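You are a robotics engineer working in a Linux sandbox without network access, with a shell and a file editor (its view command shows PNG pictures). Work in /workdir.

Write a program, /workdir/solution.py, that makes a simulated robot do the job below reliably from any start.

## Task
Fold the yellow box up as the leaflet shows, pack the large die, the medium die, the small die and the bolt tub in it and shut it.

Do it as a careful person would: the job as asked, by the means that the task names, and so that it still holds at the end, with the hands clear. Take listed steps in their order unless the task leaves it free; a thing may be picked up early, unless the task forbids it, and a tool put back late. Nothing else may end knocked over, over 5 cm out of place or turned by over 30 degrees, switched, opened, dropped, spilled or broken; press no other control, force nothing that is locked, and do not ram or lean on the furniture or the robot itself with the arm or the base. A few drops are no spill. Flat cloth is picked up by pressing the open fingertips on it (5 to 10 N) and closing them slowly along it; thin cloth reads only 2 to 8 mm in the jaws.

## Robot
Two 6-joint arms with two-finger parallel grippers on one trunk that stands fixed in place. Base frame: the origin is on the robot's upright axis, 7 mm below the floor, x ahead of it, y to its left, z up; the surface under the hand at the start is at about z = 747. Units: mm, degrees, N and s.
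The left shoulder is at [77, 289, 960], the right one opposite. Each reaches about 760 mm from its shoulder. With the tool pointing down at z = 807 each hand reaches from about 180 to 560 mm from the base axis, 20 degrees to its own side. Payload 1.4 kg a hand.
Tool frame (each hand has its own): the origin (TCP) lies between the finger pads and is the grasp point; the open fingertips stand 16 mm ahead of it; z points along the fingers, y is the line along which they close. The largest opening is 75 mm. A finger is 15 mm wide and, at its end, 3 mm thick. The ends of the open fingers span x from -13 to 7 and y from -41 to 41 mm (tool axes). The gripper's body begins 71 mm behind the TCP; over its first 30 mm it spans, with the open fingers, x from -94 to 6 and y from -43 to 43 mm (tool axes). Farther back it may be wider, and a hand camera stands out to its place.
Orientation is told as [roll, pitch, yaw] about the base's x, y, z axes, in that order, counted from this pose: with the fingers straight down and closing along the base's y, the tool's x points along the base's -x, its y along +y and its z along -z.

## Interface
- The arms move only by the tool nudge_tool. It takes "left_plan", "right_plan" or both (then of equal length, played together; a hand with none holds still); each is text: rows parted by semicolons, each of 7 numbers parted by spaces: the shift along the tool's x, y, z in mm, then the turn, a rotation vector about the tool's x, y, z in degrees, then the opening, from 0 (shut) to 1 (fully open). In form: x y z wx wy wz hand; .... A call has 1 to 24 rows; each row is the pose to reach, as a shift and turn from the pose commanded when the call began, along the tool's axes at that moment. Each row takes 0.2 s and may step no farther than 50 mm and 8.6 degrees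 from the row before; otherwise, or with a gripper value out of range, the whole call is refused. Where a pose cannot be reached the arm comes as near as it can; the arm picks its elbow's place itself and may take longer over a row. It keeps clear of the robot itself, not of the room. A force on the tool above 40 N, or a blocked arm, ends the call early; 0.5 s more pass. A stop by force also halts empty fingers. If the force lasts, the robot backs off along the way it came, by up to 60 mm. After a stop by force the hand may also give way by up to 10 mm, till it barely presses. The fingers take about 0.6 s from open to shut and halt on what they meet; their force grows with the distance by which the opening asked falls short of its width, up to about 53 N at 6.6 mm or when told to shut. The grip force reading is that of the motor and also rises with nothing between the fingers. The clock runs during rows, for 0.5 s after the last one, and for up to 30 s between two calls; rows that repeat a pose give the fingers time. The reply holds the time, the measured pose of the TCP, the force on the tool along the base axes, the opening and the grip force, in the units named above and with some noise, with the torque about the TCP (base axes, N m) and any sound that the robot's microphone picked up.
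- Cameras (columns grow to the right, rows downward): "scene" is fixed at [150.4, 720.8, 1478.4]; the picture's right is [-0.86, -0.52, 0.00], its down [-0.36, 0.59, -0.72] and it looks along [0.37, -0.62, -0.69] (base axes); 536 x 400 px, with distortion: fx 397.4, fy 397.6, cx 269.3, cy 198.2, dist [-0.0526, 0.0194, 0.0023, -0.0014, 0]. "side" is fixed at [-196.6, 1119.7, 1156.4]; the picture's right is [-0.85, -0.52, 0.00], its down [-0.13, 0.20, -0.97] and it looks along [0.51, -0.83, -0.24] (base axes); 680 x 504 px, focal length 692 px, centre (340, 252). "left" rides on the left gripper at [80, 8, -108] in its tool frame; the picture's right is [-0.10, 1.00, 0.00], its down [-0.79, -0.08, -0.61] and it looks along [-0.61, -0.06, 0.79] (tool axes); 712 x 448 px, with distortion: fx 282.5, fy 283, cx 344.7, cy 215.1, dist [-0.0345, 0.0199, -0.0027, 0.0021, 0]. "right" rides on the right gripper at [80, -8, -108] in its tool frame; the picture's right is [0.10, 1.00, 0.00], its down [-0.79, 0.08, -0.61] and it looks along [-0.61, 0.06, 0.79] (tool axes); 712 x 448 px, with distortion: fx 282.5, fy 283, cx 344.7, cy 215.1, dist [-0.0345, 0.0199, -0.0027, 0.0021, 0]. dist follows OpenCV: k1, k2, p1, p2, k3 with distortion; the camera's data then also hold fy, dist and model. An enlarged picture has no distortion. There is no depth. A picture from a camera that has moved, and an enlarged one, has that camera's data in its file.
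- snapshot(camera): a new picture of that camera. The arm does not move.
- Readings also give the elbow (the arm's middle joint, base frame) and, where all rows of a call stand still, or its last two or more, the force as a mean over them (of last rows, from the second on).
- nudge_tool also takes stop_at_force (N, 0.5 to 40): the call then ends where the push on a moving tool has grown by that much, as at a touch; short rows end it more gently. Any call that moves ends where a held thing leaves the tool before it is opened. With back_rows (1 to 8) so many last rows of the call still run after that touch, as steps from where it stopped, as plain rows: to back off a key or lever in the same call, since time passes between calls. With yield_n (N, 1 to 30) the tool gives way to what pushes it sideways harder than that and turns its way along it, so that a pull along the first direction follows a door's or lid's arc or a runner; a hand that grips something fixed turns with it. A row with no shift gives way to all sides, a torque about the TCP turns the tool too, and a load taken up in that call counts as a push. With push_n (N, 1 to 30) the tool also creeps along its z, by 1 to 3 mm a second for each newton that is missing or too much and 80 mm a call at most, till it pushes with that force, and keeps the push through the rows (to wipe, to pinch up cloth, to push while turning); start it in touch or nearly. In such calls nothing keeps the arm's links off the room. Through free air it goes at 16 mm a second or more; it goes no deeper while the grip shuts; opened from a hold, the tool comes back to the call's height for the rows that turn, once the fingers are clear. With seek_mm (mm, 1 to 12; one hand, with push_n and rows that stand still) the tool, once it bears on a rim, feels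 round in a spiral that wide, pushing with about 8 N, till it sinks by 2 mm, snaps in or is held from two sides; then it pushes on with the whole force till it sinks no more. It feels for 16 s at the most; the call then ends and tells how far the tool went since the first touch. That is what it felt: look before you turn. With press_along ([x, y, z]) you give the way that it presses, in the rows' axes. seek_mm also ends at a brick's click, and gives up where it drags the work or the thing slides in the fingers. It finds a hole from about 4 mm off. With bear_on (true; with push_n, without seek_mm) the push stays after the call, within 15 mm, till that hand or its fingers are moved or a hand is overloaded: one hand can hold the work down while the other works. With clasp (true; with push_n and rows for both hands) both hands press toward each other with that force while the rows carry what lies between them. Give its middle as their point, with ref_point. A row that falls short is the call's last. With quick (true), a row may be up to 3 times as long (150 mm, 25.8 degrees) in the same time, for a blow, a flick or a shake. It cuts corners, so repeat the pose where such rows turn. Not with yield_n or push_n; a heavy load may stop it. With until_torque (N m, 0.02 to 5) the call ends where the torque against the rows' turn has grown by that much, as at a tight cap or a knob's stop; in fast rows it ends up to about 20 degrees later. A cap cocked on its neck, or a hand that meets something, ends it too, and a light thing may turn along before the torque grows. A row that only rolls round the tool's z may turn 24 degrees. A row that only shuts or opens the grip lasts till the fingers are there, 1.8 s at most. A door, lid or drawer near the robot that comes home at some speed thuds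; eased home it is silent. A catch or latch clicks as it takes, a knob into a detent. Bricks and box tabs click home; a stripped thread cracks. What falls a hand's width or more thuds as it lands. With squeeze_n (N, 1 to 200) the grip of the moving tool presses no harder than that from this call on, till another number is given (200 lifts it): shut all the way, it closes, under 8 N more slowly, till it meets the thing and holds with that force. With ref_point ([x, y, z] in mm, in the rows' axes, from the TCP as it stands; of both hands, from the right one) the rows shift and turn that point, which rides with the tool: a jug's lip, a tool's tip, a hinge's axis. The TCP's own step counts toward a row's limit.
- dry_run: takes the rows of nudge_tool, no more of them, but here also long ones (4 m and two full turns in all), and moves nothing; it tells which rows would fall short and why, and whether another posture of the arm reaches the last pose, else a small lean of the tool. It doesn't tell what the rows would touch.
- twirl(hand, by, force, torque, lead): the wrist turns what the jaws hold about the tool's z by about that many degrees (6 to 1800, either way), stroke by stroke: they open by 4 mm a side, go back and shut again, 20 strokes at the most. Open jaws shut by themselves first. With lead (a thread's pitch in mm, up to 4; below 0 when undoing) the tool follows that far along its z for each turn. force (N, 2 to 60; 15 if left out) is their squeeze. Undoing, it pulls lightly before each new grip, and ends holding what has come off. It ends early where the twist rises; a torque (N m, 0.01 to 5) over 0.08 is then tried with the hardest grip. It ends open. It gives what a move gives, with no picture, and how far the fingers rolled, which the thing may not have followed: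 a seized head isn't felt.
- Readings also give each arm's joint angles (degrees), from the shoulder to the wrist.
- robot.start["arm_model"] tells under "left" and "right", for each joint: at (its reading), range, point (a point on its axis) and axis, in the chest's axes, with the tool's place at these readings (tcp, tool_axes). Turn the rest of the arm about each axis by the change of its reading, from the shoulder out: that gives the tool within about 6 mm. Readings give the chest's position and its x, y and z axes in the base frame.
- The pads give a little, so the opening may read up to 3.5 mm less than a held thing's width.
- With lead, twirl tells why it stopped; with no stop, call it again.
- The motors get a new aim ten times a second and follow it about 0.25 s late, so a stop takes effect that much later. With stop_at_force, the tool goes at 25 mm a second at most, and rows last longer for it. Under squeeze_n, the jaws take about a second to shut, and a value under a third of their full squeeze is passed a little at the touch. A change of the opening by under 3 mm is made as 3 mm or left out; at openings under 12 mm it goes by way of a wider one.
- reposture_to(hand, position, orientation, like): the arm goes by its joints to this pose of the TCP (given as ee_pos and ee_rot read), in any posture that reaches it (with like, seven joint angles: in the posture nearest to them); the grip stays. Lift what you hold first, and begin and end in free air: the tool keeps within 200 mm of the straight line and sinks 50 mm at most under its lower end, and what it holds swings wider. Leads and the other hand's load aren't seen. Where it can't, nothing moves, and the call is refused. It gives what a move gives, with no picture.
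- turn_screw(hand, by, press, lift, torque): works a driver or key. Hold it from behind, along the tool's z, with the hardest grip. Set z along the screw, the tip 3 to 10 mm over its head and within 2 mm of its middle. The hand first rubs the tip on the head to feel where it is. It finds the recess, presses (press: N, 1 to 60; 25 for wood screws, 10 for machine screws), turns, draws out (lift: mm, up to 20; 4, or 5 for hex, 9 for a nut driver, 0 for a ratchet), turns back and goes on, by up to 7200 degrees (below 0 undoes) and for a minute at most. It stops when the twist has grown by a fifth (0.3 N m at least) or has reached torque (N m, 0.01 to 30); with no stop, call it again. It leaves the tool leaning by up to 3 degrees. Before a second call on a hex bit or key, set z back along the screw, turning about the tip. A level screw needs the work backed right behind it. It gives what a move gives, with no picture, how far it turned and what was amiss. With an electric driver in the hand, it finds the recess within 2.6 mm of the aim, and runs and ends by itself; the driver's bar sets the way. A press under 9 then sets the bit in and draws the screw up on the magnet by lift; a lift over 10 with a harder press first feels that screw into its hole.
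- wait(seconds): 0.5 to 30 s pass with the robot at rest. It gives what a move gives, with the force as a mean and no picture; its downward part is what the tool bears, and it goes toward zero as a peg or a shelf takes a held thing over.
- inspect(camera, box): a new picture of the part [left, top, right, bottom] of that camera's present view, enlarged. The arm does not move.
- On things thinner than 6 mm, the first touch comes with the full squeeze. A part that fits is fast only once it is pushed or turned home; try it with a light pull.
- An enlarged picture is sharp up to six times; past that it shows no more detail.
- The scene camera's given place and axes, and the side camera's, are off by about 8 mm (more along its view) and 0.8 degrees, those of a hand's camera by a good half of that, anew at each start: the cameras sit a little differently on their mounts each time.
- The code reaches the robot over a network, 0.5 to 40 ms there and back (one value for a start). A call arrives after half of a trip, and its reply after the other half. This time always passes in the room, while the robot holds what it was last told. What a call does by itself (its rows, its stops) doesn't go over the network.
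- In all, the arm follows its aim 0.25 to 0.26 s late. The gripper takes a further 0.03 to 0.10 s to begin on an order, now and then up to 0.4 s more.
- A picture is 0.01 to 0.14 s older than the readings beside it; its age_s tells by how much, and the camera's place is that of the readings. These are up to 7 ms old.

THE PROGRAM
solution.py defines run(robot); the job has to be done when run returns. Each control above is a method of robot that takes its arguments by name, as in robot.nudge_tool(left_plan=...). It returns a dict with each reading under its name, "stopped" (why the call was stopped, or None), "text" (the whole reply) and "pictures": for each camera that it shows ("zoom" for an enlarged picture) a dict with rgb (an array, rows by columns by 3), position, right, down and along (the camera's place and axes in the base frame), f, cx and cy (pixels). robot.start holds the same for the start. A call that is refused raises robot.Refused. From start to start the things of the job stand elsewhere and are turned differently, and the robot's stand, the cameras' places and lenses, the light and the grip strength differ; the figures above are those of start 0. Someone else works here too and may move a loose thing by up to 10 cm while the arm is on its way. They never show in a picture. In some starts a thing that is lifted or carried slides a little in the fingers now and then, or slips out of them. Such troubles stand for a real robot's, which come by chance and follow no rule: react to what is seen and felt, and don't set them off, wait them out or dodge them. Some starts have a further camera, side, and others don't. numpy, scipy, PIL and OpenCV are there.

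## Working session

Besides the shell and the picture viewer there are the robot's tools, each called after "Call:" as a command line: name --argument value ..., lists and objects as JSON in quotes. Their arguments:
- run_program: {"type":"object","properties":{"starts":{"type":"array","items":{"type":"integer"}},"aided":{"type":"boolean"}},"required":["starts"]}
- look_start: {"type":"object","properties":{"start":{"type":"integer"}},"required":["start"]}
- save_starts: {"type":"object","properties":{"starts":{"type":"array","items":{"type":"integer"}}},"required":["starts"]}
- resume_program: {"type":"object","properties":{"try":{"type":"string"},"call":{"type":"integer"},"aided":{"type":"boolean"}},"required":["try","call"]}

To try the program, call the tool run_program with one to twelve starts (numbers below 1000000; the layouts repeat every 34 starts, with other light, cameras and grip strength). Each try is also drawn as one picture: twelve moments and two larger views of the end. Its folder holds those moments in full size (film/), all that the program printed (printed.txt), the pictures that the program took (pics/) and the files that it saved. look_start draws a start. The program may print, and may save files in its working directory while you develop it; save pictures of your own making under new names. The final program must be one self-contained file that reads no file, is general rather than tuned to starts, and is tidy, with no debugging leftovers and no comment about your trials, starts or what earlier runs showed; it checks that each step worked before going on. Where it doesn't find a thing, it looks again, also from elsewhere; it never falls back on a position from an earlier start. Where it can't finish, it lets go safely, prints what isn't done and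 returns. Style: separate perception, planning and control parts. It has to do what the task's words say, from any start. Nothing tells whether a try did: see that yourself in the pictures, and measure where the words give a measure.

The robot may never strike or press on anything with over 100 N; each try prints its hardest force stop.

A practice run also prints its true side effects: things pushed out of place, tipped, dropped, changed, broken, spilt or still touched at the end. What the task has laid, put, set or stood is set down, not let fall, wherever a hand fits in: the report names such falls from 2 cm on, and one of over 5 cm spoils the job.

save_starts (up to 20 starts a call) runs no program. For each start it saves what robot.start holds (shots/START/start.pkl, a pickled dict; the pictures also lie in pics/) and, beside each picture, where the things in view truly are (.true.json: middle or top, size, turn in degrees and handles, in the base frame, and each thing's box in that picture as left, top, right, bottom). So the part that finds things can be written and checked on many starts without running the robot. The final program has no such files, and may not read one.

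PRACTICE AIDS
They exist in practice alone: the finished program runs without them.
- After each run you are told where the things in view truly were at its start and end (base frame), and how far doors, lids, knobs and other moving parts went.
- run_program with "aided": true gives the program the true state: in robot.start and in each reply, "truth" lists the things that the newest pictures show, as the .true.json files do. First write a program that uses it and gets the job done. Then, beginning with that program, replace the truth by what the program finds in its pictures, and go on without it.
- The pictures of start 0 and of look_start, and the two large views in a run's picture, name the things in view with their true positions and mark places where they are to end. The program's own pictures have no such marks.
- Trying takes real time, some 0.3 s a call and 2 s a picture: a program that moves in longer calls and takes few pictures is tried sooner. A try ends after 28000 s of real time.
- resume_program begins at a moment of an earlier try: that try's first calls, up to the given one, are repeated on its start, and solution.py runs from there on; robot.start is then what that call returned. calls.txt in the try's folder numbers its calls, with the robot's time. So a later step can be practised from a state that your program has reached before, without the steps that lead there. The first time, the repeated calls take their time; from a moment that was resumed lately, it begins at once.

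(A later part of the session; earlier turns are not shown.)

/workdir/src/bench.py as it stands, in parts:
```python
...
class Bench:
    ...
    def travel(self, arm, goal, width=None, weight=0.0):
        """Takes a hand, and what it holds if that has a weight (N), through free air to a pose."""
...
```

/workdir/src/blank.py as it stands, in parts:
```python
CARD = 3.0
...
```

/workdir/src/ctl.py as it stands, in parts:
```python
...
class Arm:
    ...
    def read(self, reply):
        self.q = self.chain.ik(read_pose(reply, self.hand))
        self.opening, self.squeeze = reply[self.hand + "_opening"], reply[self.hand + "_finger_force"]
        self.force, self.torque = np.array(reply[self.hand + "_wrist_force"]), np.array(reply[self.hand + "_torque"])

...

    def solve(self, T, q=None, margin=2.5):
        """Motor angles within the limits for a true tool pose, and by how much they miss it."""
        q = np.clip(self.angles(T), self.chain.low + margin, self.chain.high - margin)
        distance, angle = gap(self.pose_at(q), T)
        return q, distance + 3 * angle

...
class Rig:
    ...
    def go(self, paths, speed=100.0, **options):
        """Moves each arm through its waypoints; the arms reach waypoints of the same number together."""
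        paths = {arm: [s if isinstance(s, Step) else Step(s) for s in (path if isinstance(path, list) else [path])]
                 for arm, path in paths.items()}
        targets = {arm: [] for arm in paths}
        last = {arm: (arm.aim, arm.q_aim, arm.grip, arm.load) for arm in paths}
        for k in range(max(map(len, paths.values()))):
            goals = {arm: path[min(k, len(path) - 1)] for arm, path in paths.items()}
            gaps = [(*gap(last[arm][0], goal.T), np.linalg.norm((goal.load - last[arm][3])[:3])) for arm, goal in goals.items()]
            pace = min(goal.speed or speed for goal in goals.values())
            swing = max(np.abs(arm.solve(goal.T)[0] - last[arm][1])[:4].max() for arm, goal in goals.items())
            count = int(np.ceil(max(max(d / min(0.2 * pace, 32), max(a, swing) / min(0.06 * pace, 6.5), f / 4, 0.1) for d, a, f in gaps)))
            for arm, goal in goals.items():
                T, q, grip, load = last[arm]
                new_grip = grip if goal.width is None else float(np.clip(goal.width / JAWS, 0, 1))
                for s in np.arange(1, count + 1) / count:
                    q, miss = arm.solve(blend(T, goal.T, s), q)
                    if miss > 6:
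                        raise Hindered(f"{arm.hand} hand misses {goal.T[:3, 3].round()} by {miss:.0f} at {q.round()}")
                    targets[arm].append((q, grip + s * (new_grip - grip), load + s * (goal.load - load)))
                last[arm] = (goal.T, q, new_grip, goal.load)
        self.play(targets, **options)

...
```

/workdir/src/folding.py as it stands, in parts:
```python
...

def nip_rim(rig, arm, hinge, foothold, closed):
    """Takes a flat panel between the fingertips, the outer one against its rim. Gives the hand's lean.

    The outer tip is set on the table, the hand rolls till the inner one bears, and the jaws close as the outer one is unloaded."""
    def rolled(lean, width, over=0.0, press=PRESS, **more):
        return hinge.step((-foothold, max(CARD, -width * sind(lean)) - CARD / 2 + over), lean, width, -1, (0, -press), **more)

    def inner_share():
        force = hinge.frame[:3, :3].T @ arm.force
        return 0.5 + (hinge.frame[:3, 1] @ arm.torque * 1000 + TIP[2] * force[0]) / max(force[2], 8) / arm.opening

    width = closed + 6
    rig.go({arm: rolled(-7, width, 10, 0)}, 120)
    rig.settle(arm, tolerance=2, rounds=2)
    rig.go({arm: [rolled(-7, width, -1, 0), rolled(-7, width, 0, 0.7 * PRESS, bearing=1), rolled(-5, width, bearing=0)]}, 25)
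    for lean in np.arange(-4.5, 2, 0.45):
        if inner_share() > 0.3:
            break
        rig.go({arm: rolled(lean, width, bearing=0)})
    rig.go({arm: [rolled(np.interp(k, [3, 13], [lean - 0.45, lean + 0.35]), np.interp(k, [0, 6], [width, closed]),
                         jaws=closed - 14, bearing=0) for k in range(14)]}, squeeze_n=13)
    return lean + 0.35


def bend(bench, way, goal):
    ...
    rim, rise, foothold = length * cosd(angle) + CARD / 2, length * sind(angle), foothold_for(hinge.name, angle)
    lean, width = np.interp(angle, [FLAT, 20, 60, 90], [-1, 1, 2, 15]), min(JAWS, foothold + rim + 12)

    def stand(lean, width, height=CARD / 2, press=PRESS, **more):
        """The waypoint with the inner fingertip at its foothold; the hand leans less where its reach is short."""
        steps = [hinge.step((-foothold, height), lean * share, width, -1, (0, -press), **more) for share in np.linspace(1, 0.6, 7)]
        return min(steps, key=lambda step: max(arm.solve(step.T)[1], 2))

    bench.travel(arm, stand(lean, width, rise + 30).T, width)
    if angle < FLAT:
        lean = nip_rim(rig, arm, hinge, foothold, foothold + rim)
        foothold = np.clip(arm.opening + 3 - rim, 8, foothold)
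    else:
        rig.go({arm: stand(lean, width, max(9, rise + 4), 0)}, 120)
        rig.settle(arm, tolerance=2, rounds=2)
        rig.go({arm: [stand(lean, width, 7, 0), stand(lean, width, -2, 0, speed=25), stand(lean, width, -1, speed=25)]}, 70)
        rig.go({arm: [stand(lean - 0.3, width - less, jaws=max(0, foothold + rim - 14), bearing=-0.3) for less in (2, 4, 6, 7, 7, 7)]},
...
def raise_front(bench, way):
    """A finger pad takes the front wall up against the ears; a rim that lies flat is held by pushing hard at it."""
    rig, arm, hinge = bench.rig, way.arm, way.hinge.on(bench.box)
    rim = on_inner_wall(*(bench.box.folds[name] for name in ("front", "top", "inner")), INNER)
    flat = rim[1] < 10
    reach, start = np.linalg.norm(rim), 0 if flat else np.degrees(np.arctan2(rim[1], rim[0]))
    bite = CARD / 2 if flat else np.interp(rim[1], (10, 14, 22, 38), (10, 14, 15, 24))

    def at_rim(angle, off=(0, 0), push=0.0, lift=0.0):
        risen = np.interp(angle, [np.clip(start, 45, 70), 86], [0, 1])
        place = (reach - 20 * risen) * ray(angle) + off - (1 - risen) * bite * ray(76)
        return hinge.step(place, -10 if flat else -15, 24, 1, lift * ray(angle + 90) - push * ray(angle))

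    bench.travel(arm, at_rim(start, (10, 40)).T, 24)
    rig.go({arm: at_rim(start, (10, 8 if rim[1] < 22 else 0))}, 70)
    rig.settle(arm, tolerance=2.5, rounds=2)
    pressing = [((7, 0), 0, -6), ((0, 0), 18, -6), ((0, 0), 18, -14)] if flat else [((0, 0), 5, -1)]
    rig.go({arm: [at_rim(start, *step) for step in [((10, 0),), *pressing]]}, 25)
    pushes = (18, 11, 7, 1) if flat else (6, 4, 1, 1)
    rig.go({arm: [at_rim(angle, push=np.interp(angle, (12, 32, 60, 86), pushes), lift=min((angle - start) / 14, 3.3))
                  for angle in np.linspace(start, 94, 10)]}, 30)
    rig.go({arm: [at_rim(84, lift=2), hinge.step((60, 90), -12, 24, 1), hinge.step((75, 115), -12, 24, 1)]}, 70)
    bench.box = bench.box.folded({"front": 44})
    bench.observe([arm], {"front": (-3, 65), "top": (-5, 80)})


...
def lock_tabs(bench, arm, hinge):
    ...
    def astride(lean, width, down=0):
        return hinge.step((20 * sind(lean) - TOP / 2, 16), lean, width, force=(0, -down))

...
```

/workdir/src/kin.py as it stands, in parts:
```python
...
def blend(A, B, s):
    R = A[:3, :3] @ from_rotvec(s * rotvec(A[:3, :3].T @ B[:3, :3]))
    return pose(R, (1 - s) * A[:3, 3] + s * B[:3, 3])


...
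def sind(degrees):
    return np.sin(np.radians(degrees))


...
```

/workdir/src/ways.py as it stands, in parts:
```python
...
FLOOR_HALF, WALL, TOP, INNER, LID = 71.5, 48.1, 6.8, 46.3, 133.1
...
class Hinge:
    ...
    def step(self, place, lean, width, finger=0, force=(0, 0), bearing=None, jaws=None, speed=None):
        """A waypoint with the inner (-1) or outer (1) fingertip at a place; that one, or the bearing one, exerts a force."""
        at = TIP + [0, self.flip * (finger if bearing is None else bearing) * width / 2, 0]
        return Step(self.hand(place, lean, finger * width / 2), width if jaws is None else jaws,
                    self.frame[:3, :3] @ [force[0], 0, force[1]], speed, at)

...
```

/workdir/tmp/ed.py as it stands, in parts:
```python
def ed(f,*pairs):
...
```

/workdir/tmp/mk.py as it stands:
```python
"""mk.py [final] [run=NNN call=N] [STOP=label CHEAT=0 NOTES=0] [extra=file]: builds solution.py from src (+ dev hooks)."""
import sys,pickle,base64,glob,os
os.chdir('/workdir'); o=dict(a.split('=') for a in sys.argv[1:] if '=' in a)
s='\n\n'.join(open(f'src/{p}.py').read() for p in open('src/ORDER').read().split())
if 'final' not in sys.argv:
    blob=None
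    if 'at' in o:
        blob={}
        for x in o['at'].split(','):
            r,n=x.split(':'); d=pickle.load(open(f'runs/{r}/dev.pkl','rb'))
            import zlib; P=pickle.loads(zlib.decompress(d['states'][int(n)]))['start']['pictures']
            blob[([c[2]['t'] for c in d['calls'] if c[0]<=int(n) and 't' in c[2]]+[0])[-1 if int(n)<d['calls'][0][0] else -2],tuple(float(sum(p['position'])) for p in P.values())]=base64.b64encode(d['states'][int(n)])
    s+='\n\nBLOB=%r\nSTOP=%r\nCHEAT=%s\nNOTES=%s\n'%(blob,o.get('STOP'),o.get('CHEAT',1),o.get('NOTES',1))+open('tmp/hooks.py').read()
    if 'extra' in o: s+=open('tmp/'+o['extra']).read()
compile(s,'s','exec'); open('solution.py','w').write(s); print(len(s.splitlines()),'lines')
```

```bash
cd /workdir && cat > tmp/e.py <<'E'
exec(open('tmp/ed.py').read())
ed('folding','def nip_rim(','''def leaning(arm, waypoint, lean):
    """The waypoint for a lean, or for a lesser one where the arm's reach is short."""
    return min((waypoint(lean * share) for share in np.linspace(1, 0.5, 9)), key=lambda step: max(arm.solve(step.T)[1], 2))


def nip_rim(''',
('        """The waypoint with the inner fingertip at its foothold; the hand','    bench.travel(arm, stand('),
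'''        return leaning(arm, lambda lean: hinge.step((-foothold, height), lean, width, -1, (0, -press), **more), lean)

''',
'''at_rim(start, (10, 40)).T, 24)
    rig.go({arm: at_rim(start, (10, 8 if rim[1] < 22 else 0))}, 70)''',
'''at_rim(start, (clear, 40)).T, 24)
    rig.go({arm: at_rim(start, (clear, 8 if flat else bite + 4))}, 70)''',
'[((10, 0),), *pressing]','[((clear, 0),), *pressing]',
'    bite = CARD / 2 if flat else np.interp(rim[1], (10, 14, 22, 38), (10, 14, 15, 24))\n',
'    bite = CARD / 2 if flat else np.interp(rim[1], (10, 14, 22, 38), (10, 14, 15, 24))\n    clear = 10 + bite / 3\n',
'        return hinge.step((20 * sind(lean) - TOP / 2, 16), lean, width, force=(0, -down))',
'        return leaning(arm, lambda lean: hinge.step((20 * sind(lean) - TOP / 2, 16), lean, width, force=(0, -down)), lean)')
ed('ctl','def solve(self, T, q=None, margin=2.5)','def solve(self, T, margin=2.5)','arm.solve(blend(T, goal.T, s), q)','arm.solve(blend(T, goal.T, s))')
E
cat tmp/ed.py; grep -n "solve(" src/*.py | grep -v solve_robust; python tmp/e.py; sed -n 40,56p src/folding.py; python tmp/mk.py CHEAT=0
```

```text
def ed(f,*pairs):
    p=f if '/' in f else f'/workdir/src/{f}.py'; s=open(p).read()
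    for a,b in zip(pairs[::2],pairs[1::2]):
        if isinstance(a,tuple):
            i=s.index(a[0]); j=s.index(a[1],i) if a[1] else len(s); s=s[:i]+b+s[j:]
        else:
            assert s.count(a)==1,(f,a,s.count(a)); s=s.replace(a,b)
    open(p,'w').write(s)
src/bench.py:56:        if arm.solve(goal)[1] > 6:
src/ctl.py:61:    def solve(self, T, q=None, margin=2.5):
src/ctl.py:169:            swing = max(np.abs(arm.solve(goal.T)[0] - last[arm][1])[:4].max() for arm, goal in goals.items())
src/ctl.py:175:                    q, miss = arm.solve(blend(T, goal.T, s), q)
src/folding.py:45:        return min(steps, key=lambda step: max(arm.solve(step.T)[1], 2))
src/percept.py:37:        x -= np.linalg.solve(H, (J.T * w) @ r + prior ** 2 * x)
src/plan.py:53:    end = arm.solve(goal)[0]
src/track.py:92:            step = np.linalg.solve(H, (J.T * weight) @ offset - total / spread ** 2)
def bend(bench, way, goal):
    """Bends a panel up with one hand: one fingertip pins the card inside the crease, the other draws the rim up and over."""
    rig, arm, hinge = bench.rig, way.arm, way.hinge.on(bench.box)
    length, angle = LENGTHS[hinge.name], max(bench.box.folds[hinge.name], 0)
    rim, rise, foothold = length * cosd(angle) + CARD / 2, length * sind(angle), foothold_for(hinge.name, angle)
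    lean, width = np.interp(angle, [FLAT, 20, 60, 90], [-1, 1, 2, 15]), min(JAWS, foothold + rim + 12)

    def stand(lean, width, height=CARD / 2, press=PRESS, **more):
        return leaning(arm, lambda lean: hinge.step((-foothold, height), lean, width, -1, (0, -press), **more), lean)

    bench.travel(arm, stand(lean, width, rise + 30).T, width)
    if angle < FLAT:
        lean = nip_rim(rig, arm, hinge, foothold, foothold + rim)
        foothold = np.clip(arm.opening + 3 - rim, 8, foothold)
    else:
        rig.go({arm: stand(lean, width, max(9, rise + 4), 0)}, 120)
        rig.settle(arm, tolerance=2, rounds=2)
2610 lines
```

Call:
run_program --starts '[79,81,82,83,84,85,86,87,88,74]' --aided true

```text
start 79: the program ran to its end; ended at 1288 s after 567 calls; force stops 0; side effects: none; picture: runs/135_start79/film.png
truly, at the start (base frame, mm): yellow box middle [326.0, 104.0, 744.0], turned 50.0 degrees; large die middle [511.0, -81.0, 759.0], turned 87.0 degrees; yellow box inside top [325.0, 105.0, 746.0], turned 50.0 degrees; medium die middle [616.0, -60.0, 758.0], turned -134.0 degrees; small die middle [412.0, -118.0, 757.0], turned 33.0 degrees; bolt tub middle [475.0, -171.0, 758.0], turned -154.0 degrees; yellow box back wall middle [252.0, 165.0, 744.0], turned to -0.0 degrees (shut 90.0, open 0.0); yellow box front wall middle [400.0, 43.0, 744.0], turned to -0.0 degrees (shut 90.0, open 0.0); yellow box left side middle [256.0, 19.0, 744.0], turned to 0.0 degrees (shut 90.0, open 0.0); yellow box left front ear middle [331.0, -43.0, 744.0], turned to -0.0 degrees (shut 90.0, open 0.0); yellow box right side middle [396.0, 189.0, 744.0], turned to 0.0 degrees (shut 90.0, open 0.0); yellow box wall top middle [421.0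, 26.0, 744.0], turned to -0.0 degrees (shut 90.0, open 0.0); yellow box left back ear middle [182.0, 80.0, 744.0], turned to 0.0 degrees (shut 90.0, open 0.0); yellow box right back ear middle [323.0, 250.0, 744.0], turned to 0.0 degrees (shut 90.0, open 0.0); yellow box right front ear middle [472.0, 127.0, 744.0], turned to -0.0 degrees (shut 90.0, open 0.0); yellow box inner wall middle [442.0, 9.0, 744.0], turned to 0.0 degrees (shut 90.0, open 0.0)
truly, at the end (base frame, mm): yellow box middle [379.0, 103.0, 744.0], turned 60.0 degrees; large die middle [511.0, -81.0, 759.0], turned 87.0 degrees; yellow box inside top [378.0, 104.0, 746.0], turned 60.0 degrees; medium die middle [616.0, -60.0, 758.0], turned -134.0 degrees; small die middle [412.0, -118.0, 757.0], turned 33.0 degrees; bolt tub middle [475.0, -171.0, 758.0], turned -154.0 degrees; yellow box right lid wing middle [264.0, 284.0, 744.0], turned to 0.2 degrees (shut 90.0, open 0.0); yellow box lid flap middle [143.0, 238.0, 744.0], turned to 0.1 degrees (shut 90.0, open 0.0); yellow box lid middle [217.0, 195.0, 744.0], turned to 0.0 degrees (shut 90.0, open 0.0); yellow box right back ear middle [352.0, 192.0, 773.0], turned to 90.0 degrees (shut 90.0, open 0.0); caddy middle [5.0, 512.0, 756.0], turned -52.0 degrees; yellow box back wall middle [296.0, 150.0, 744.0], turned to 0.0 degrees (shut 90.0, open 0.0); yellow box right side middle [424.0, 182.0, 768.0], turned to 79.7 degrees (shut 90.0, open 0.0); die box leaflet middle [543.0, 253.0, 875.0], turned -43.0 degrees; yellow box left lid wing middle [165.0, 110.0, 744.0], turned to 0.0 degrees (shut 90.0, open 0.0); caddy leaflet middle [179.0, 764.0, 875.0], turned -52.0 degrees
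truly, parts that move: yellow box back wall turns from 90 (shut) to 0 (open) degrees: -0 at the start, -2.7 to 0.4 on the way, 0 at the end; yellow box front wall turns from 90 (shut) to 0 (open) degrees: -0 at the start, -7 to 0.7 on the way, -0 at the end; yellow box left side turns from 90 (shut) to 0 (open) degrees: 0 at the start, 0 to 149.1 on the way, 79.6 at the end; yellow box left front ear turns from 90 (shut) to 0 (open) degrees: -0 at the start, -34.5 to 163.4 on the way, 85.7 at the end; yellow box right side turns from 90 (shut) to 0 (open) degrees: 0 at the start, 0 to 147.8 on the way, 79.7 at the end; yellow box wall top turns from 90 (shut) to 0 (open) degrees: -0 at the start, -0 to 2.5 on the way, -0 at the end; yellow box left back ear turns from 90 (shut) to 0 (open) degrees: 0 at the start, -34.5 to 0 on the way, -15.7 at the end; yellow box right back ear turns from 90 (shut) to 0 (open) degrees: 0 at the start, -30.2 to 163.7 on the way, 90 at the end
Trying again: left hand out of reach, approached as far as the arm can row 19 (row 19: the arm would meet the other arm; sho
Trying again: left hand out of reach, approached as far as the arm can row 19 (row 19: the arm would meet the other arm; sho
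Trying again: left hand out of reach, approached as far as the arm can row 19 (row 19: the arm would meet the other arm; sho
Trying again: left hand out of reach, approached as far as the arm can row 19 (row 19: the arm would meet the other arm; sho
Trying again: left hand out of reach, approached as far as the arm can row 19 (row 19: the arm would meet the other arm; sho
Trying again: left hand out of reach, approached as far as the arm can row 19 (row 19: the arm would meet the other arm; sho
Trying again: left hand out of reach, approached as far as the arm can row 19 (row 19: the arm would meet the other arm; sho
Not done: the near_back_ear does not fold

start 81: the program ran to its end; ended at 978 s after 438 calls; force stops 0; side effects: none; picture: runs/135_start81/film.png
truly, at the start (base frame, mm): yellow box middle [417.0, 155.0, 733.0], turned 13.0 degrees; large die middle [668.0, -132.0, 748.0], turned 3.0 degrees; yellow box inside top [417.0, 157.0, 734.0], turned 13.0 degrees; medium die middle [345.0, -42.0, 746.0], turned -28.0 degrees; small die middle [493.0, -58.0, 745.0], turned 35.0 degrees; bolt tub middle [525.0, -204.0, 747.0], turned 76.0 degrees; yellow box left side middle [310.0, 130.0, 733.0], turned to 0.0 degrees (shut 90.0, open 0.0); yellow box left front ear middle [331.0, 36.0, 733.0], turned to -0.0 degrees (shut 90.0, open 0.0); yellow box left back ear middle [288.0, 223.0, 733.0], turned to 0.0 degrees (shut 90.0, open 0.0); yellow box front wall middle [439.0, 62.0, 733.0], turned to -0.0 degrees (shut 90.0, open 0.0); yellow box wall top middle [445.0, 35.0, 733.0], turned to -0.0 degrees (shut 90.0, open 0.0); yellow box back wall middle [396.0, 249.0, 733.0], turned to -0.0 degrees (shut 90.0, open 0.0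); yellow box left lid wing middle [278.0, 317.0, 733.0], turned to 0.0 degrees (shut 90.0, open 0.0); yellow box inner wall middle [451.0, 9.0, 733.0], turned to 0.0 degrees (shut 90.0, open 0.0); yellow box lid middle [376.0, 337.0, 733.0], turned to -0.0 degrees (shut 90.0, open 0.0); yellow box right side middle [525.0, 180.0, 733.0], turned to 0.0 degrees (shut 90.0, open 0.0)
truly, at the end (base frame, mm): yellow box middle [383.0, 196.0, 733.0], turned -21.0 degrees; large die middle [668.0, -132.0, 748.0], turned 3.0 degrees; yellow box inside top [383.0, 197.0, 735.0], turned -21.0 degrees; medium die middle [345.0, -42.0, 746.0], turned -28.0 degrees; small die middle [493.0, -58.0, 745.0], turned 35.0 degrees; bolt tub middle [525.0, -204.0, 747.0], turned 76.0 degrees; yellow box left lid wing middle [356.0, 408.0, 733.0], turned to 0.0 degrees (shut 90.0, open 0.0); caddy middle [483.0, 678.0, 744.0], turned -91.0 degrees; yellow box lid flap middle [478.0, 451.0, 733.0], turned to 0.0 degrees (shut 90.0, open 0.0); yellow box lid middle [448.0, 370.0, 733.0], turned to -0.1 degrees (shut 90.0, open 0.0); yellow box left back ear middle [341.0, 284.0, 765.0], turned to 90.6 degrees (shut 90.0, open 0.0)
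truly, parts that move: yellow box left side turns from 90 (shut) to 0 (open) degrees: 0 at the start, 0 to 142.2 on the way, 69.3 at the end; yellow box left front ear turns from 90 (shut) to 0 (open) degrees: -0 at the start, -16 to 164 on the way, 87.2 at the end; yellow box left back ear turns from 90 (shut) to 0 (open) degrees: 0 at the start, -16 to 165 on the way, 90.6 at the end; yellow box front wall turns from 90 (shut) to 0 (open) degrees: -0 at the start, -5.1 to 1.6 on the way, 0.2 at the end; yellow box wall top turns from 90 (shut) to 0 (open) degrees: -0 at the start, -0.3 to 1.4 on the way, 0.4 at the end; yellow box back wall turns from 90 (shut) to 0 (open) degrees: -0 at the start, -2 to 1.4 on the way, 0 at the end; yellow box left lid wing turns from 90 (shut) to 0 (open) degrees: 0 at the start, 0 to 0 on the way, 0 at the end; yellow box inner wall turns from 90 (shut) to 0 (open) degrees: 0 at the start, -0.8 to 2.3 on the way, -0.6 at the end
Not done: the front does not fold

start 82: the program ran to its end; ended at 1376 s after 625 calls; force stops 1, the hardest at 40 N; side effects: none; picture: runs/135_start82/film.png
truly, at the start (base frame, mm): yellow box middle [510.0, 215.0, 741.0], turned 10.0 degrees; large die middle [585.0, -47.0, 756.0], turned -90.0 degrees; yellow box inside top [509.0, 217.0, 742.0], turned 10.0 degrees; medium die middle [713.0, -37.0, 754.0], turned 5.0 degrees; small die middle [416.0, -11.0, 753.0], turned 124.0 degrees; bolt tub middle [679.0, -103.0, 755.0], turned -176.0 degrees; yellow box left side middle [400.0, 196.0, 741.0], turned to 0.0 degrees (shut 90.0, open 0.0); yellow box left front ear middle [417.0, 100.0, 741.0], turned to -0.0 degrees (shut 90.0, open 0.0); yellow box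 left back ear middle [384.0, 290.0, 741.0], turned to 0.0 degrees (shut 90.0, open 0.0); yellow box inner wall middle [535.0, 67.0, 741.0], turned to 0.0 degrees (shut 90.0, open 0.0); yellow box wall top middle [530.0, 94.0, 741.0], turned to -0.0 degrees (shut 90.0, open 0.0); yellow box left lid wing middle [379.0, 384.0, 741.0], turned to 0.0 degrees (shut 90.0, open 0.0); yellow box front wall middle [526.0, 121.0, 741.0], turned to -0.0 degrees (shut 90.0, open 0.0); yellow box back wall middle [493.0, 309.0, 741.0], turned to -0.0 degrees (shut 90.0, open 0.0); yellow box lid middle [478.0, 399.0, 741.0], turned to -0.0 degrees (shut 90.0, open 0.0); yellow box right side middle [619.0, 234.0, 741.0], turned to 0.0 degrees (shut 90.0, open 0.0)
truly, at the end (base frame, mm): yellow box middle [414.0, 151.0, 741.0], turned -19.0 degrees; large die middle [585.0, -47.0, 756.0], turned -90.0 degrees; yellow box inside top [414.0, 152.0, 742.0], turned -19.0 degrees; medium die middle [713.0, -37.0, 754.0], turned 5.0 degrees; small die middle [416.0, -11.0, 753.0], turned 124.0 degrees; bolt tub middle [679.0, -103.0, 755.0], turned -176.0 degrees; yellow box left lid wing middle [382.0, 362.0, 741.0], turned to 0.2 degrees (shut 90.0, open 0.0); yellow box left back ear middle [368.0, 240.0, 774.0], turned to 88.4 degrees (shut 90.0, open 0.0); yellow box lid middle [475.0, 326.0, 741.0], turned to -0.0 degrees (shut 90.0, open 0.0); yellow box lid flap middle [504.0, 407.0, 741.0], turned to 0.3 degrees (shut 90.0, open 0.0); yellow box back wall middle [445.0, 241.0, 741.0], turned to 0.0 degrees (shut 90.0, open 0.0); yellow box left side middle [322.0, 183.0, 763.0], turned to 63.9 degrees (shut 90.0, open 0.0); yellow box right back ear middle [504.0, 191.0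, 774.0], turned to 90.6 degrees (shut 90.0, open 0.0); yellow box right lid wing middle [571.0, 296.0, 741.0], turned to 0.2 degrees (shut 90.0, open 0.0); yellow box left front ear middle [324.0, 109.0, 775.0], turned to 89.6 degrees (shut 90.0, open 0.0); yellow box right side middle [505.0, 119.0, 763.0], turned to 65.9 degrees (shut 90.0, open 0.0)
truly, parts that move: yellow box left side turns from 90 (shut) to 0 (open) degrees: 0 at the start, 0 to 143.7 on the way, 63.9 at the end; yellow box left front ear turns from 90 (shut) to 0 (open) degrees: -0 at the start, -17.1 to 163.2 on the way, 89.6 at the end; yellow box left back ear turns from 90 (shut) to 0 (open) degrees: 0 at the start, -17.1 to 163.3 on the way, 88.4 at the end; yellow box inner wall turns from 90 (shut) to 0 (open) degrees: 0 at the start, -0.3 to 10.1 on the way, 1.5 at the end; yellow box wall top turns from 90 (shut) to 0 (open) degrees: -0 at the start, -0.5 to 12.5 on the way, 2.7 at the end; yellow box left lid wing turns from 90 (shut) to 0 (open) degrees: 0 at the start, 0 to 0.2 on the way, 0.2 at the end; yellow box front wall turns from 90 (shut) to 0 (open) degrees: -0 at the start, -7.8 to 112.9 on the way, 66.4 at the end; yellow box back wall turns from 90 (shut) to 0 (open) degrees: -0 at the start, -0.7 to 2.1 on the way, 0 at the end
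Trying again: stopped in row 3 (left hand): the force on the tool passed its limit at 40 N (the readings are from after the 
Not done: the roll does not fold

start 83: the program ran to its end; ended at 2971 s after 1311 calls; force stops 0; side effects: none; picture: runs/135_start83/film.png
truly, at the start (base frame, mm): yellow box middle [523.0, 274.0, 744.0], turned 31.0 degrees; large die middle [581.0, -31.0, 759.0], turned 170.0 degrees; yellow box inside top [522.0, 276.0, 746.0], turned 31.0 degrees; medium die middle [512.0, 8.0, 758.0], turned -153.0 degrees; small die middle [642.0, 41.0, 757.0], turned 154.0 degrees; bolt tub middle [646.0, -69.0, 758.0], turned 177.0 degrees; yellow box left back ear middle [379.0, 298.0, 744.0], turned to 0.0 degrees (shut 90.0, open 0.0); yellow box left side middle [428.0, 217.0, 744.0], turned to 0.0 degrees (shut 90.0, open 0.0); yellow box left lid wing middle [339.0, 384.0, 744.0], turned to 0.0 degrees (shut 90.0, open 0.0); yellow box left front ear middle [479.0, 134.0, 744.0], turned to -0.0 degrees (shut 90.0, open 0.0); yellow box back wall middle [473.0, 356.0, 744.0], turned to -0.0 degrees (shut 90.0, open 0.0); yellow box lid middle [426.0, 434.0, 744.0], turned to -0.0 degrees (shut 90.0, open 0.0); yellow box front wall middle [573.0, 192.0, 744.0], turned to -0.0 degrees (shut 90.0, open 0.0); yellow box wall top middle [587.0, 169.0, 744.0], turned to -0.0 degrees (shut 90.0, open 0.0); yellow box lid flap middle [382.0, 507.0, 744.0], turned to 0.0 degrees (shut 90.0, open 0.0); yellow box inner wall middle [601.0, 146.0, 744.0], turned to -0.0 degrees (shut 90.0, open 0.0)
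truly, at the end (base frame, mm): yellow box middle [427.0, 134.0, 744.0], turned 21.0 degrees; large die middle [581.0, -31.0, 759.0], turned 170.0 degrees; yellow box inside top [426.0, 136.0, 746.0], turned 21.0 degrees; medium die middle [438.0, -82.0, 758.0], turned -169.0 degrees; small die middle [642.0, 41.0, 757.0], turned 154.0 degrees; bolt tub middle [646.0, -69.0, 758.0], turned 177.0 degrees; yellow box lid flap middle [353.0, 327.0, 884.0], turned to 49.6 degrees (shut 90.0, open 0.0); yellow box lid middle [370.0, 282.0, 819.0], turned to 4.7 degrees (shut 90.0, open 0.0); yellow box right lid wing middle [448.0, 301.0, 834.0], turned to 99.3 degrees (shut 90.0, open 0.0); yellow box left lid wing middle [299.0, 244.0, 835.0], turned to 95.3 degrees (shut 90.0, open 0.0); yellow box back wall middle [394.0, 219.0, 759.0], turned to 38.2 degrees (shut 90.0, open 0.0); yellow box right back ear middle [458.0, 219.0, 768.0], turned to 90.1 degrees (shut 90.0, open 0.0); yellow box left back ear middle [347.0, 177.0, 768.0], turned to 90.6 degrees (shut 90.0, open 0.0); yellow box left side middle [346.0, 104.0, 768.0], turned to 91.4 degrees (shut 90.0, open 0.0); yellow box right side middle [508.0, 165.0, 768.0], turned to 89.6 degrees (shut 90.0, open 0.0); yellow box wall top middle [451.0, 70.0, 792.0], turned to 91.1 degrees (shut 90.0, open 0.0)
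truly, parts that move: yellow box left back ear turns from 90 (shut) to 0 (open) degrees: 0 at the start, -23.6 to 164.9 on the way, 90.6 at the end; yellow box left side turns from 90 (shut) to 0 (open) degrees: 0 at the start, 0 to 145.7 on the way, 91.4 at the end; yellow box left lid wing turns from 90 (shut) to 0 (open) degrees: 0 at the start, 0 to 163.5 on the way, 95.3 at the end; yellow box left front ear turns from 90 (shut) to 0 (open) degrees: -0 at the start, -23.6 to 161.7 on the way, 89.6 at the end; yellow box back wall turns from 90 (shut) to 0 (open) degrees: -0 at the start, -1.7 to 54.1 on the way, 38.2 at the end; yellow box lid turns from 90 (shut) to 0 (open) degrees: -0 at the start, -0.1 to 18.5 on the way, 4.7 at the end; yellow box front wall turns from 90 (shut) to 0 (open) degrees: -0 at the start, -6.3 to 97.7 on the way, 89.4 at the end; yellow box wall top turns from 90 (shut) to 0 (open) degrees: -0 at the start, -0.1 to 97.3 on the way, 91.1 at the end
Trying again: stopped in row 6 (left hand): the arm was blocked; the commanded pose is now the measured one
Not done: the box is not packed

start 84: the program ran to its end; ended at 1280 s after 558 calls; force stops 3, the hardest at 298 N; side effects: none; picture: runs/135_start84/film.png
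truly, at the start (base frame, mm): yellow box middle [480.0, 136.0, 743.0], turned 22.0 degrees; large die middle [538.0, -173.0, 758.0], turned 32.0 degrees; yellow box inside top [479.0, 137.0, 745.0], turned 22.0 degrees; medium die middle [655.0, -109.0, 757.0], turned -105.0 degrees; small die middle [435.0, -94.0, 756.0], turned 44.0 degrees; bolt tub middle [553.0, -85.0, 757.0], turned -140.0 degrees; yellow box left back ear middle [342.0, 183.0, 743.0], turned to 0.0 degrees (shut 90.0, open 0.0); yellow box left side middle [377.0, 95.0, 743.0], turned to -0.0 degrees (shut 90.0, open 0.0); yellow box back wall middle [445.0, 225.0, 743.0], turned to -0.0 degrees (shut 90.0, open 0.0); yellow box left lid wing middle [317.0, 275.0, 743.0], turned to 0.0 degrees (shut 90.0, open 0.0); yellow box lid middle [411.0, 309.0, 743.0], turned to -0.0 degrees (shut 90.0, open 0.0); yellow box left front ear middle [413.0, 4.0, 743.0], turned to -0.0 degrees (shut 90.0, open 0.0); yellow box front wall middle [515.0, 47.0, 743.0], turned to -0.0 degrees (shut 90.0, open 0.0); yellow box right back ear middle [548.0, 265.0, 743.0], turned to 0.0 degrees (shut 90.0, open 0.0); yellow box lid flap middle [380.0, 389.0, 743.0], turned to 0.0 degrees (shut 90.0, open 0.0); yellow box right lid wing middle [503.0, 349.0, 743.0], turned to 0.0 degrees (shut 90.0, open 0.0)
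truly, at the end (base frame, mm): yellow box middle [437.0, 111.0, 743.0], turned -11.0 degrees; large die middle [490.0, -89.0, 758.0], turned 36.0 degrees; yellow box inside top [437.0, 113.0, 745.0], turned -11.0 degrees; medium die middle [655.0, -109.0, 757.0], turned -105.0 degrees; small die middle [435.0, -94.0, 756.0], turned 44.0 degrees; bolt tub middle [553.0, -85.0, 757.0], turned -140.0 degrees; yellow box left lid wing middle [374.0, 316.0, 743.0], turned to 0.1 degrees (shut 90.0, open 0.0); yellow box left back ear middle [381.0, 191.0, 775.0], turned to 90.7 degrees (shut 90.0, open 0.0); yellow box lid flap middle [488.0, 379.0, 743.0], turned to 0.0 degrees (shut 90.0, open 0.0); yellow box lid middle [472.0, 294.0, 743.0], turned to 0.1 degrees (shut 90.0, open 0.0); yellow box left side middle [343.0, 129.0, 766.0], turned to 68.4 degrees (shut 90.0, open 0.0); yellow box back wall middle [455.0, 205.0, 743.0], turned to -0.1 degrees (shut 90.0, open 0.0); yellow box right back ear middle [517.0, 165.0, 775.0], turned to 91.2 degrees (shut 90.0, open 0.0); yellow box left front ear middle [356.0, 55.0, 776.0], turned to 85.5 degrees (shut 90.0, open 0.0); yellow box right lid wing middle [571.0, 278.0, 743.0], turned to 0.0 degrees (shut 90.0, open 0.0); yellow box front wall middle [420.0, 28.0, 763.0], turned to 56.6 degrees (shut 90.0, open 0.0)
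truly, parts that move: yellow box left back ear turns from 90 (shut) to 0 (open) degrees: 0 at the start, -22.8 to 165 on the way, 90.7 at the end; yellow box left side turns from 90 (shut) to 0 (open) degrees: -0 at the start, -0 to 145.7 on the way, 68.4 at the end; yellow box back wall turns from 90 (shut) to 0 (open) degrees: -0 at the start, -1.2 to 2.9 on the way, -0.1 at the end; yellow box left lid wing turns from 90 (shut) to 0 (open) degrees: 0 at the start, 0 to 0.1 on the way, 0.1 at the end; yellow box lid turns from 90 (shut) to 0 (open) degrees: -0 at the start, -0.1 to 0.2 on the way, 0.1 at the end; yellow box left front ear turns from 90 (shut) to 0 (open) degrees: -0 at the start, -22.8 to 162.8 on the way, 85.5 at the end; yellow box front wall turns from 90 (shut) to 0 (open) degrees: -0 at the start, -6.3 to 95.8 on the way, 56.6 at the end; yellow box right back ear turns from 90 (shut) to 0 (open) degrees: 0 at the start, -27.6 to 165 on the way, 91.2 at the end
Trying again: stopped in row 3 (left hand): the arm was blocked (hand on something outside); the commanded pose is now the m
Not done: the roll does not fold

start 85: the program ran to its end; ended at 2177 s after 965 calls; force stops 2, the hardest at 48 N; side effects: none; picture: runs/135_start85/film.png
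truly, at the start (base frame, mm): yellow box middle [513.0, 164.0, 743.0], turned 16.0 degrees; large die middle [590.0, -175.0, 758.0], turned 0.0 degrees; yellow box inside top [513.0, 165.0, 744.0], turned 16.0 degrees; medium die middle [452.0, -169.0, 756.0], turned -93.0 degrees; small die middle [339.0, -41.0, 755.0], turned 27.0 degrees; bolt tub middle [511.0, -126.0, 757.0], turned 94.0 degrees; yellow box left side middle [407.0, 133.0, 743.0], turned to 0.0 degrees (shut 90.0, open 0.0); yellow box left back ear middle [380.0, 224.0, 743.0], turned to 0.0 degrees (shut 90.0, open 0.0); yellow box left front ear middle [434.0, 39.0, 743.0], turned to -0.0 degrees (shut 90.0, open 0.0); yellow box left lid wing middle [364.0, 317.0, 743.0], turned to 0.0 degrees (shut 90.0, open 0.0); yellow box back wall middle [486.0, 256.0, 743.0], turned to -0.0 degrees (shut 90.0, open 0.0); yellow box front wall middle [540.0, 72.0, 743.0], turned to -0.0 degrees (shut 90.0, open 0.0); yellow box wall top middle [547.0, 45.0, 743.0], turned to -0.0 degrees (shut 90.0, open 0.0); yellow box inner wall middle [555.0, 19.0, 743.0], turned to 0.0 degrees (shut 90.0, open 0.0); yellow box lid middle [461.0, 342.0, 743.0], turned to -0.0 degrees (shut 90.0, open 0.0)
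truly, at the end (base frame, mm): yellow box middle [376.0, 30.0, 743.0], turned 29.0 degrees; large die middle [394.0, 64.0, 761.0], turned 89.0 degrees; yellow box inside top [375.0, 32.0, 744.0], turned 29.0 degrees; medium die middle [330.0, 37.0, 759.0], turned -104.0 degrees; small die middle [353.0, -11.0, 758.0], turned 37.0 degrees; bolt tub middle [432.0, 12.0, 764.0], turned 17.0 degrees; yellow box back wall middle [341.0, 94.0, 767.0], turned to 87.6 degrees (shut 90.0, open 0.0); yellow box right back ear middle [396.0, 119.0, 767.0], turned to 90.5 degrees (shut 90.0, open 0.0); yellow box left back ear middle [291.0, 61.0, 767.0], turned to 90.5 degrees (shut 90.0, open 0.0); yellow box left front ear middle [359.0, -57.0, 767.0], turned to 89.6 degrees (shut 90.0, open 0.0); yellow box lid middle [373.0, 36.0, 789.0], turned to 94.1 degrees (shut 90.0, open 0.0); yellow box right lid wing middle [444.0, 73.0, 771.0], turned to 97.0 degrees (shut 90.0, open 0.0); yellow box right side middle [452.0, 72.0, 767.0], turned to 89.6 degrees (shut 90.0, open 0.0); yellow box left side middle [300.0, -11.0, 767.0], turned to 89.6 degrees (shut 90.0, open 0.0); yellow box left lid wing middle [304.0, -4.0, 771.0], turned to 95.7 degrees (shut 90.0, open 0.0)
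truly, parts that move: yellow box left side turns from 90 (shut) to 0 (open) degrees: 0 at the start, 0 to 148.1 on the way, 89.6 at the end; yellow box left back ear turns from 90 (shut) to 0 (open) degrees: 0 at the start, -28.7 to 164.8 on the way, 90.5 at the end; yellow box left front ear turns from 90 (shut) to 0 (open) degrees: -0 at the start, -28.7 to 160.5 on the way, 89.6 at the end; yellow box left lid wing turns from 90 (shut) to 0 (open) degrees: 0 at the start, 0 to 163.2 on the way, 95.7 at the end; yellow box back wall turns from 90 (shut) to 0 (open) degrees: -0 at the start, -1.2 to 90.7 on the way, 87.6 at the end; yellow box front wall turns from 90 (shut) to 0 (open) degrees: -0 at the start, -6.3 to 94.9 on the way, 89.4 at the end; yellow box wall top turns from 90 (shut) to 0 (open) degrees: -0 at the start, -0.3 to 90.1 on the way, 86 at the end; yellow box inner wall turns from 90 (shut) to 0 (open) degrees: 0 at the start, -1.3 to 118.6 on the way, 93.1 at the end
Trying again: something is in the left hand's way
Trying again: right hand out of reach, approached as far as the arm can row 1 (row 1: the arm would meet the other arm; shor
Trying again: stopped in row 3 (left hand): the force on the tool passed its limit at 48 N (the readings are from after the 
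Trying again: stopped in row 19 (left hand): the force on the tool passed its limit at 41 N (the readings are from after the
Trying again: the small die is not in the hand
The box is folded, packed and shut.

start 86: the program ran to its end; ended at 2086 s after 970 calls; force stops 0; side effects: none; picture: runs/135_start86/film.png
truly, at the start (base frame, mm): yellow box middle [355.0, 148.0, 736.0], turned 47.0 degrees; large die middle [649.0, 32.0, 751.0], turned -70.0 degrees; yellow box inside top [353.0, 150.0, 738.0], turned 47.0 degrees; medium die middle [337.0, -116.0, 750.0], turned -81.0 degrees; small die middle [467.0, -157.0, 749.0], turned 137.0 degrees; bolt tub middle [489.0, -19.0, 750.0], turned 4.0 degrees; yellow box back wall middle [284.0, 214.0, 736.0], turned to -0.0 degrees (shut 90.0, open 0.0); yellow box left front ear middle [351.0, 1.0, 736.0], turned to -0.0 degrees (shut 90.0, open 0.0); yellow box right back ear middle [360.0, 294.0, 736.0], turned to 0.0 degrees (shut 90.0, open 0.0); yellow box right side middle [430.0, 230.0, 736.0], turned to 0.0 degrees (shut 90.0, open 0.0); die box leaflet middle [511.0, 359.0, 868.0], turned -51.0 degrees; yellow box lid middle [218.0, 275.0, 736.0], turned to -0.0 degrees (shut 90.0, open 0.0); yellow box front wall middle [425.0, 83.0, 736.0], turned to -0.0 degrees (shut 90.0, open 0.0); yellow box left back ear middle [210.0, 132.0, 736.0], turned to 0.0 degrees (shut 90.0, open 0.0); yellow box left side middle [279.0, 67.0, 736.0], turned to 0.0 degrees (shut 90.0, open 0.0); yellow box right lid wing middle [284.0, 350.0, 736.0], turned to 0.0 degrees (shut 90.0, open 0.0)
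truly, at the end (base frame, mm): yellow box middle [337.0, 19.0, 736.0], turned 19.0 degrees; large die middle [357.0, 58.0, 754.0], turned -31.0 degrees; yellow box inside top [336.0, 20.0, 738.0], turned 19.0 degrees; medium die middle [291.0, 32.0, 753.0], turned -84.0 degrees; small die middle [378.0, 4.0, 752.0], turned -133.0 degrees; bolt tub middle [307.0, -19.0, 753.0], turned 103.0 degrees; die box leaflet middle [511.0, 359.0, 868.0], turned -51.0 degrees; caddy middle [-14.0, 561.0, 748.0], turned -51.0 degrees; yellow box back wall middle [313.0, 87.0, 761.0], turned to 87.6 degrees (shut 90.0, open 0.0); yellow box right back ear middle [370.0, 103.0, 760.0], turned to 89.5 degrees (shut 90.0, open 0.0); yellow box left back ear middle [258.0, 64.0, 761.0], turned to 89.9 degrees (shut 90.0, open 0.0); yellow box left front ear middle [305.0, -65.0, 761.0], turned to 89.6 degrees (shut 90.0, open 0.0); yellow box wall top middle [359.0, -46.0, 785.0], turned to 89.1 degrees (shut 90.0, open 0.0); yellow box front wall middle [360.0, -49.0, 761.0], turned to 89.4 degrees (shut 90.0, open 0.0); yellow box inner wall middle [358.0, -42.0, 761.0], turned to 90.1 degrees (shut 90.0, open 0.0); yellow box lid flap middle [356.0, -38.0, 758.0], turned to 84.4 degrees (shut 90.0, open 0.0)
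truly, parts that move: yellow box back wall turns from 90 (shut) to 0 (open) degrees: -0 at the start, -1.2 to 90.5 on the way, 87.6 at the end; yellow box left front ear turns from 90 (shut) to 0 (open) degrees: -0 at the start, -31.1 to 163.4 on the way, 89.6 at the end; yellow box right back ear turns from 90 (shut) to 0 (open) degrees: 0 at the start, -36.3 to 164.7 on the way, 89.5 at the end; yellow box right side turns from 90 (shut) to 0 (open) degrees: 0 at the start, 0 to 150.9 on the way, 91.1 at the end; yellow box lid turns from 90 (shut) to 0 (open) degrees: -0 at the start, -0.7 to 95.2 on the way, 95.2 at the end; yellow box front wall turns from 90 (shut) to 0 (open) degrees: -0 at the start, -5.9 to 91.1 on the way, 89.4 at the end; yellow box left back ear turns from 90 (shut) to 0 (open) degrees: 0 at the start, -31.1 to 165 on the way, 89.9 at the end; yellow box left side turns from 90 (shut) to 0 (open) degrees: 0 at the start, 0 to 148.2 on the way, 89.7 at the end
The box is folded, packed and shut.

start 87: the program ran to its end; ended at 1763 s after 860 calls; force stops 0; side effects: none; picture: runs/135_start87/film.png
truly, at the start (base frame, mm): yellow box middle [346.0, 90.0, 741.0], turned -26.0 degrees; large die middle [528.0, -75.0, 756.0], turned 169.0 degrees; yellow box inside top [347.0, 91.0, 743.0], turned -26.0 degrees; medium die middle [586.0, -178.0, 755.0], turned 150.0 degrees; small die middle [285.0, -173.0, 754.0], turned 121.0 degrees; bolt tub middle [363.0, -146.0, 755.0], turned -75.0 degrees; yellow box left side middle [247.0, 139.0, 741.0], turned to 0.0 degrees (shut 90.0, open 0.0); yellow box back wall middle [389.0, 175.0, 741.0], turned to -0.0 degrees (shut 90.0, open 0.0); yellow box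 front wall middle [304.0, 4.0, 741.0], turned to -0.0 degrees (shut 90.0, open 0.0); yellow box left back ear middle [290.0, 224.0, 741.0], turned to 0.0 degrees (shut 90.0, open 0.0); yellow box left front ear middle [204.0, 51.0, 741.0], turned to -0.0 degrees (shut 90.0, open 0.0); yellow box wall top middle [292.0, -21.0, 741.0], turned to -0.0 degrees (shut 90.0, open 0.0); yellow box right side middle [446.0, 40.0, 741.0], turned to 0.0 degrees (shut 90.0, open 0.0); yellow box inner wall middle [280.0, -45.0, 741.0], turned to 0.0 degrees (shut 90.0, open 0.0); yellow box right back ear middle [488.0, 126.0, 741.0], turned to 0.0 degrees (shut 90.0, open 0.0); yellow box right front ear middle [402.0, -47.0, 741.0], turned to -0.0 degrees (shut 90.0, open 0.0)
truly, at the end (base frame, mm): yellow box middle [370.0, -23.0, 741.0], turned 19.0 degrees; large die middle [324.0, -10.0, 759.0], turned 139.0 degrees; yellow box inside top [369.0, -22.0, 743.0], turned 19.0 degrees; medium die middle [392.0, 13.0, 758.0], turned -131.0 degrees; small die middle [411.0, -38.0, 757.0], turned -40.0 degrees; bolt tub middle [339.0, -60.0, 758.0], turned 103.0 degrees; caddy middle [345.0, 650.0, 753.0], turned -85.0 degrees; yellow box left front ear middle [337.0, -106.0, 766.0], turned to 89.6 degrees (shut 90.0, open 0.0); yellow box wall top middle [392.0, -88.0, 789.0], turned to 91.2 degrees (shut 90.0, open 0.0); yellow box right back ear middle [405.0, 61.0, 766.0], turned to 89.5 degrees (shut 90.0, open 0.0); yellow box back wall middle [347.0, 46.0, 766.0], turned to 87.6 degrees (shut 90.0, open 0.0); yellow box front wall middle [393.0, -91.0, 766.0], turned to 89.4 degrees (shut 90.0, open 0.0); yellow box left side middle [288.0, -51.0, 766.0], turned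 to 89.7 degrees (shut 90.0, open 0.0); yellow box inner wall middle [391.0, -85.0, 766.0], turned to 87.9 degrees (shut 90.0, open 0.0); yellow box lid flap middle [389.0, -80.0, 763.0], turned to 84.4 degrees (shut 90.0, open 0.0); yellow box left lid wing middle [292.0, -44.0, 768.0], turned to 95.2 degrees (shut 90.0, open 0.0)
truly, parts that move: yellow box left side turns from 90 (shut) to 0 (open) degrees: 0 at the start, 0 to 146.6 on the way, 89.7 at the end; yellow box back wall turns from 90 (shut) to 0 (open) degrees: -0 at the start, -6 to 90.6 on the way, 87.6 at the end; yellow box front wall turns from 90 (shut) to 0 (open) degrees: -0 at the start, -2.3 to 90.6 on the way, 89.4 at the end; yellow box left back ear turns from 90 (shut) to 0 (open) degrees: 0 at the start, -26.3 to 163.6 on the way, 90.3 at the end; yellow box left front ear turns from 90 (shut) to 0 (open) degrees: -0 at the start, -26.3 to 163.7 on the way, 89.6 at the end; yellow box wall top turns from 90 (shut) to 0 (open) degrees: -0 at the start, -0.1 to 97.7 on the way, 91.2 at the end; yellow box right side turns from 90 (shut) to 0 (open) degrees: 0 at the start, 0 to 147.6 on the way, 89.7 at the end; yellow box inner wall turns from 90 (shut) to 0 (open) degrees: 0 at the start, 0 to 102 on the way, 87.9 at the end
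Not done: the lid does not stay shut

start 88: the program ran to its end; ended at 1685 s after 764 calls; force stops 0; side effects: none; picture: runs/135_start88/film.png
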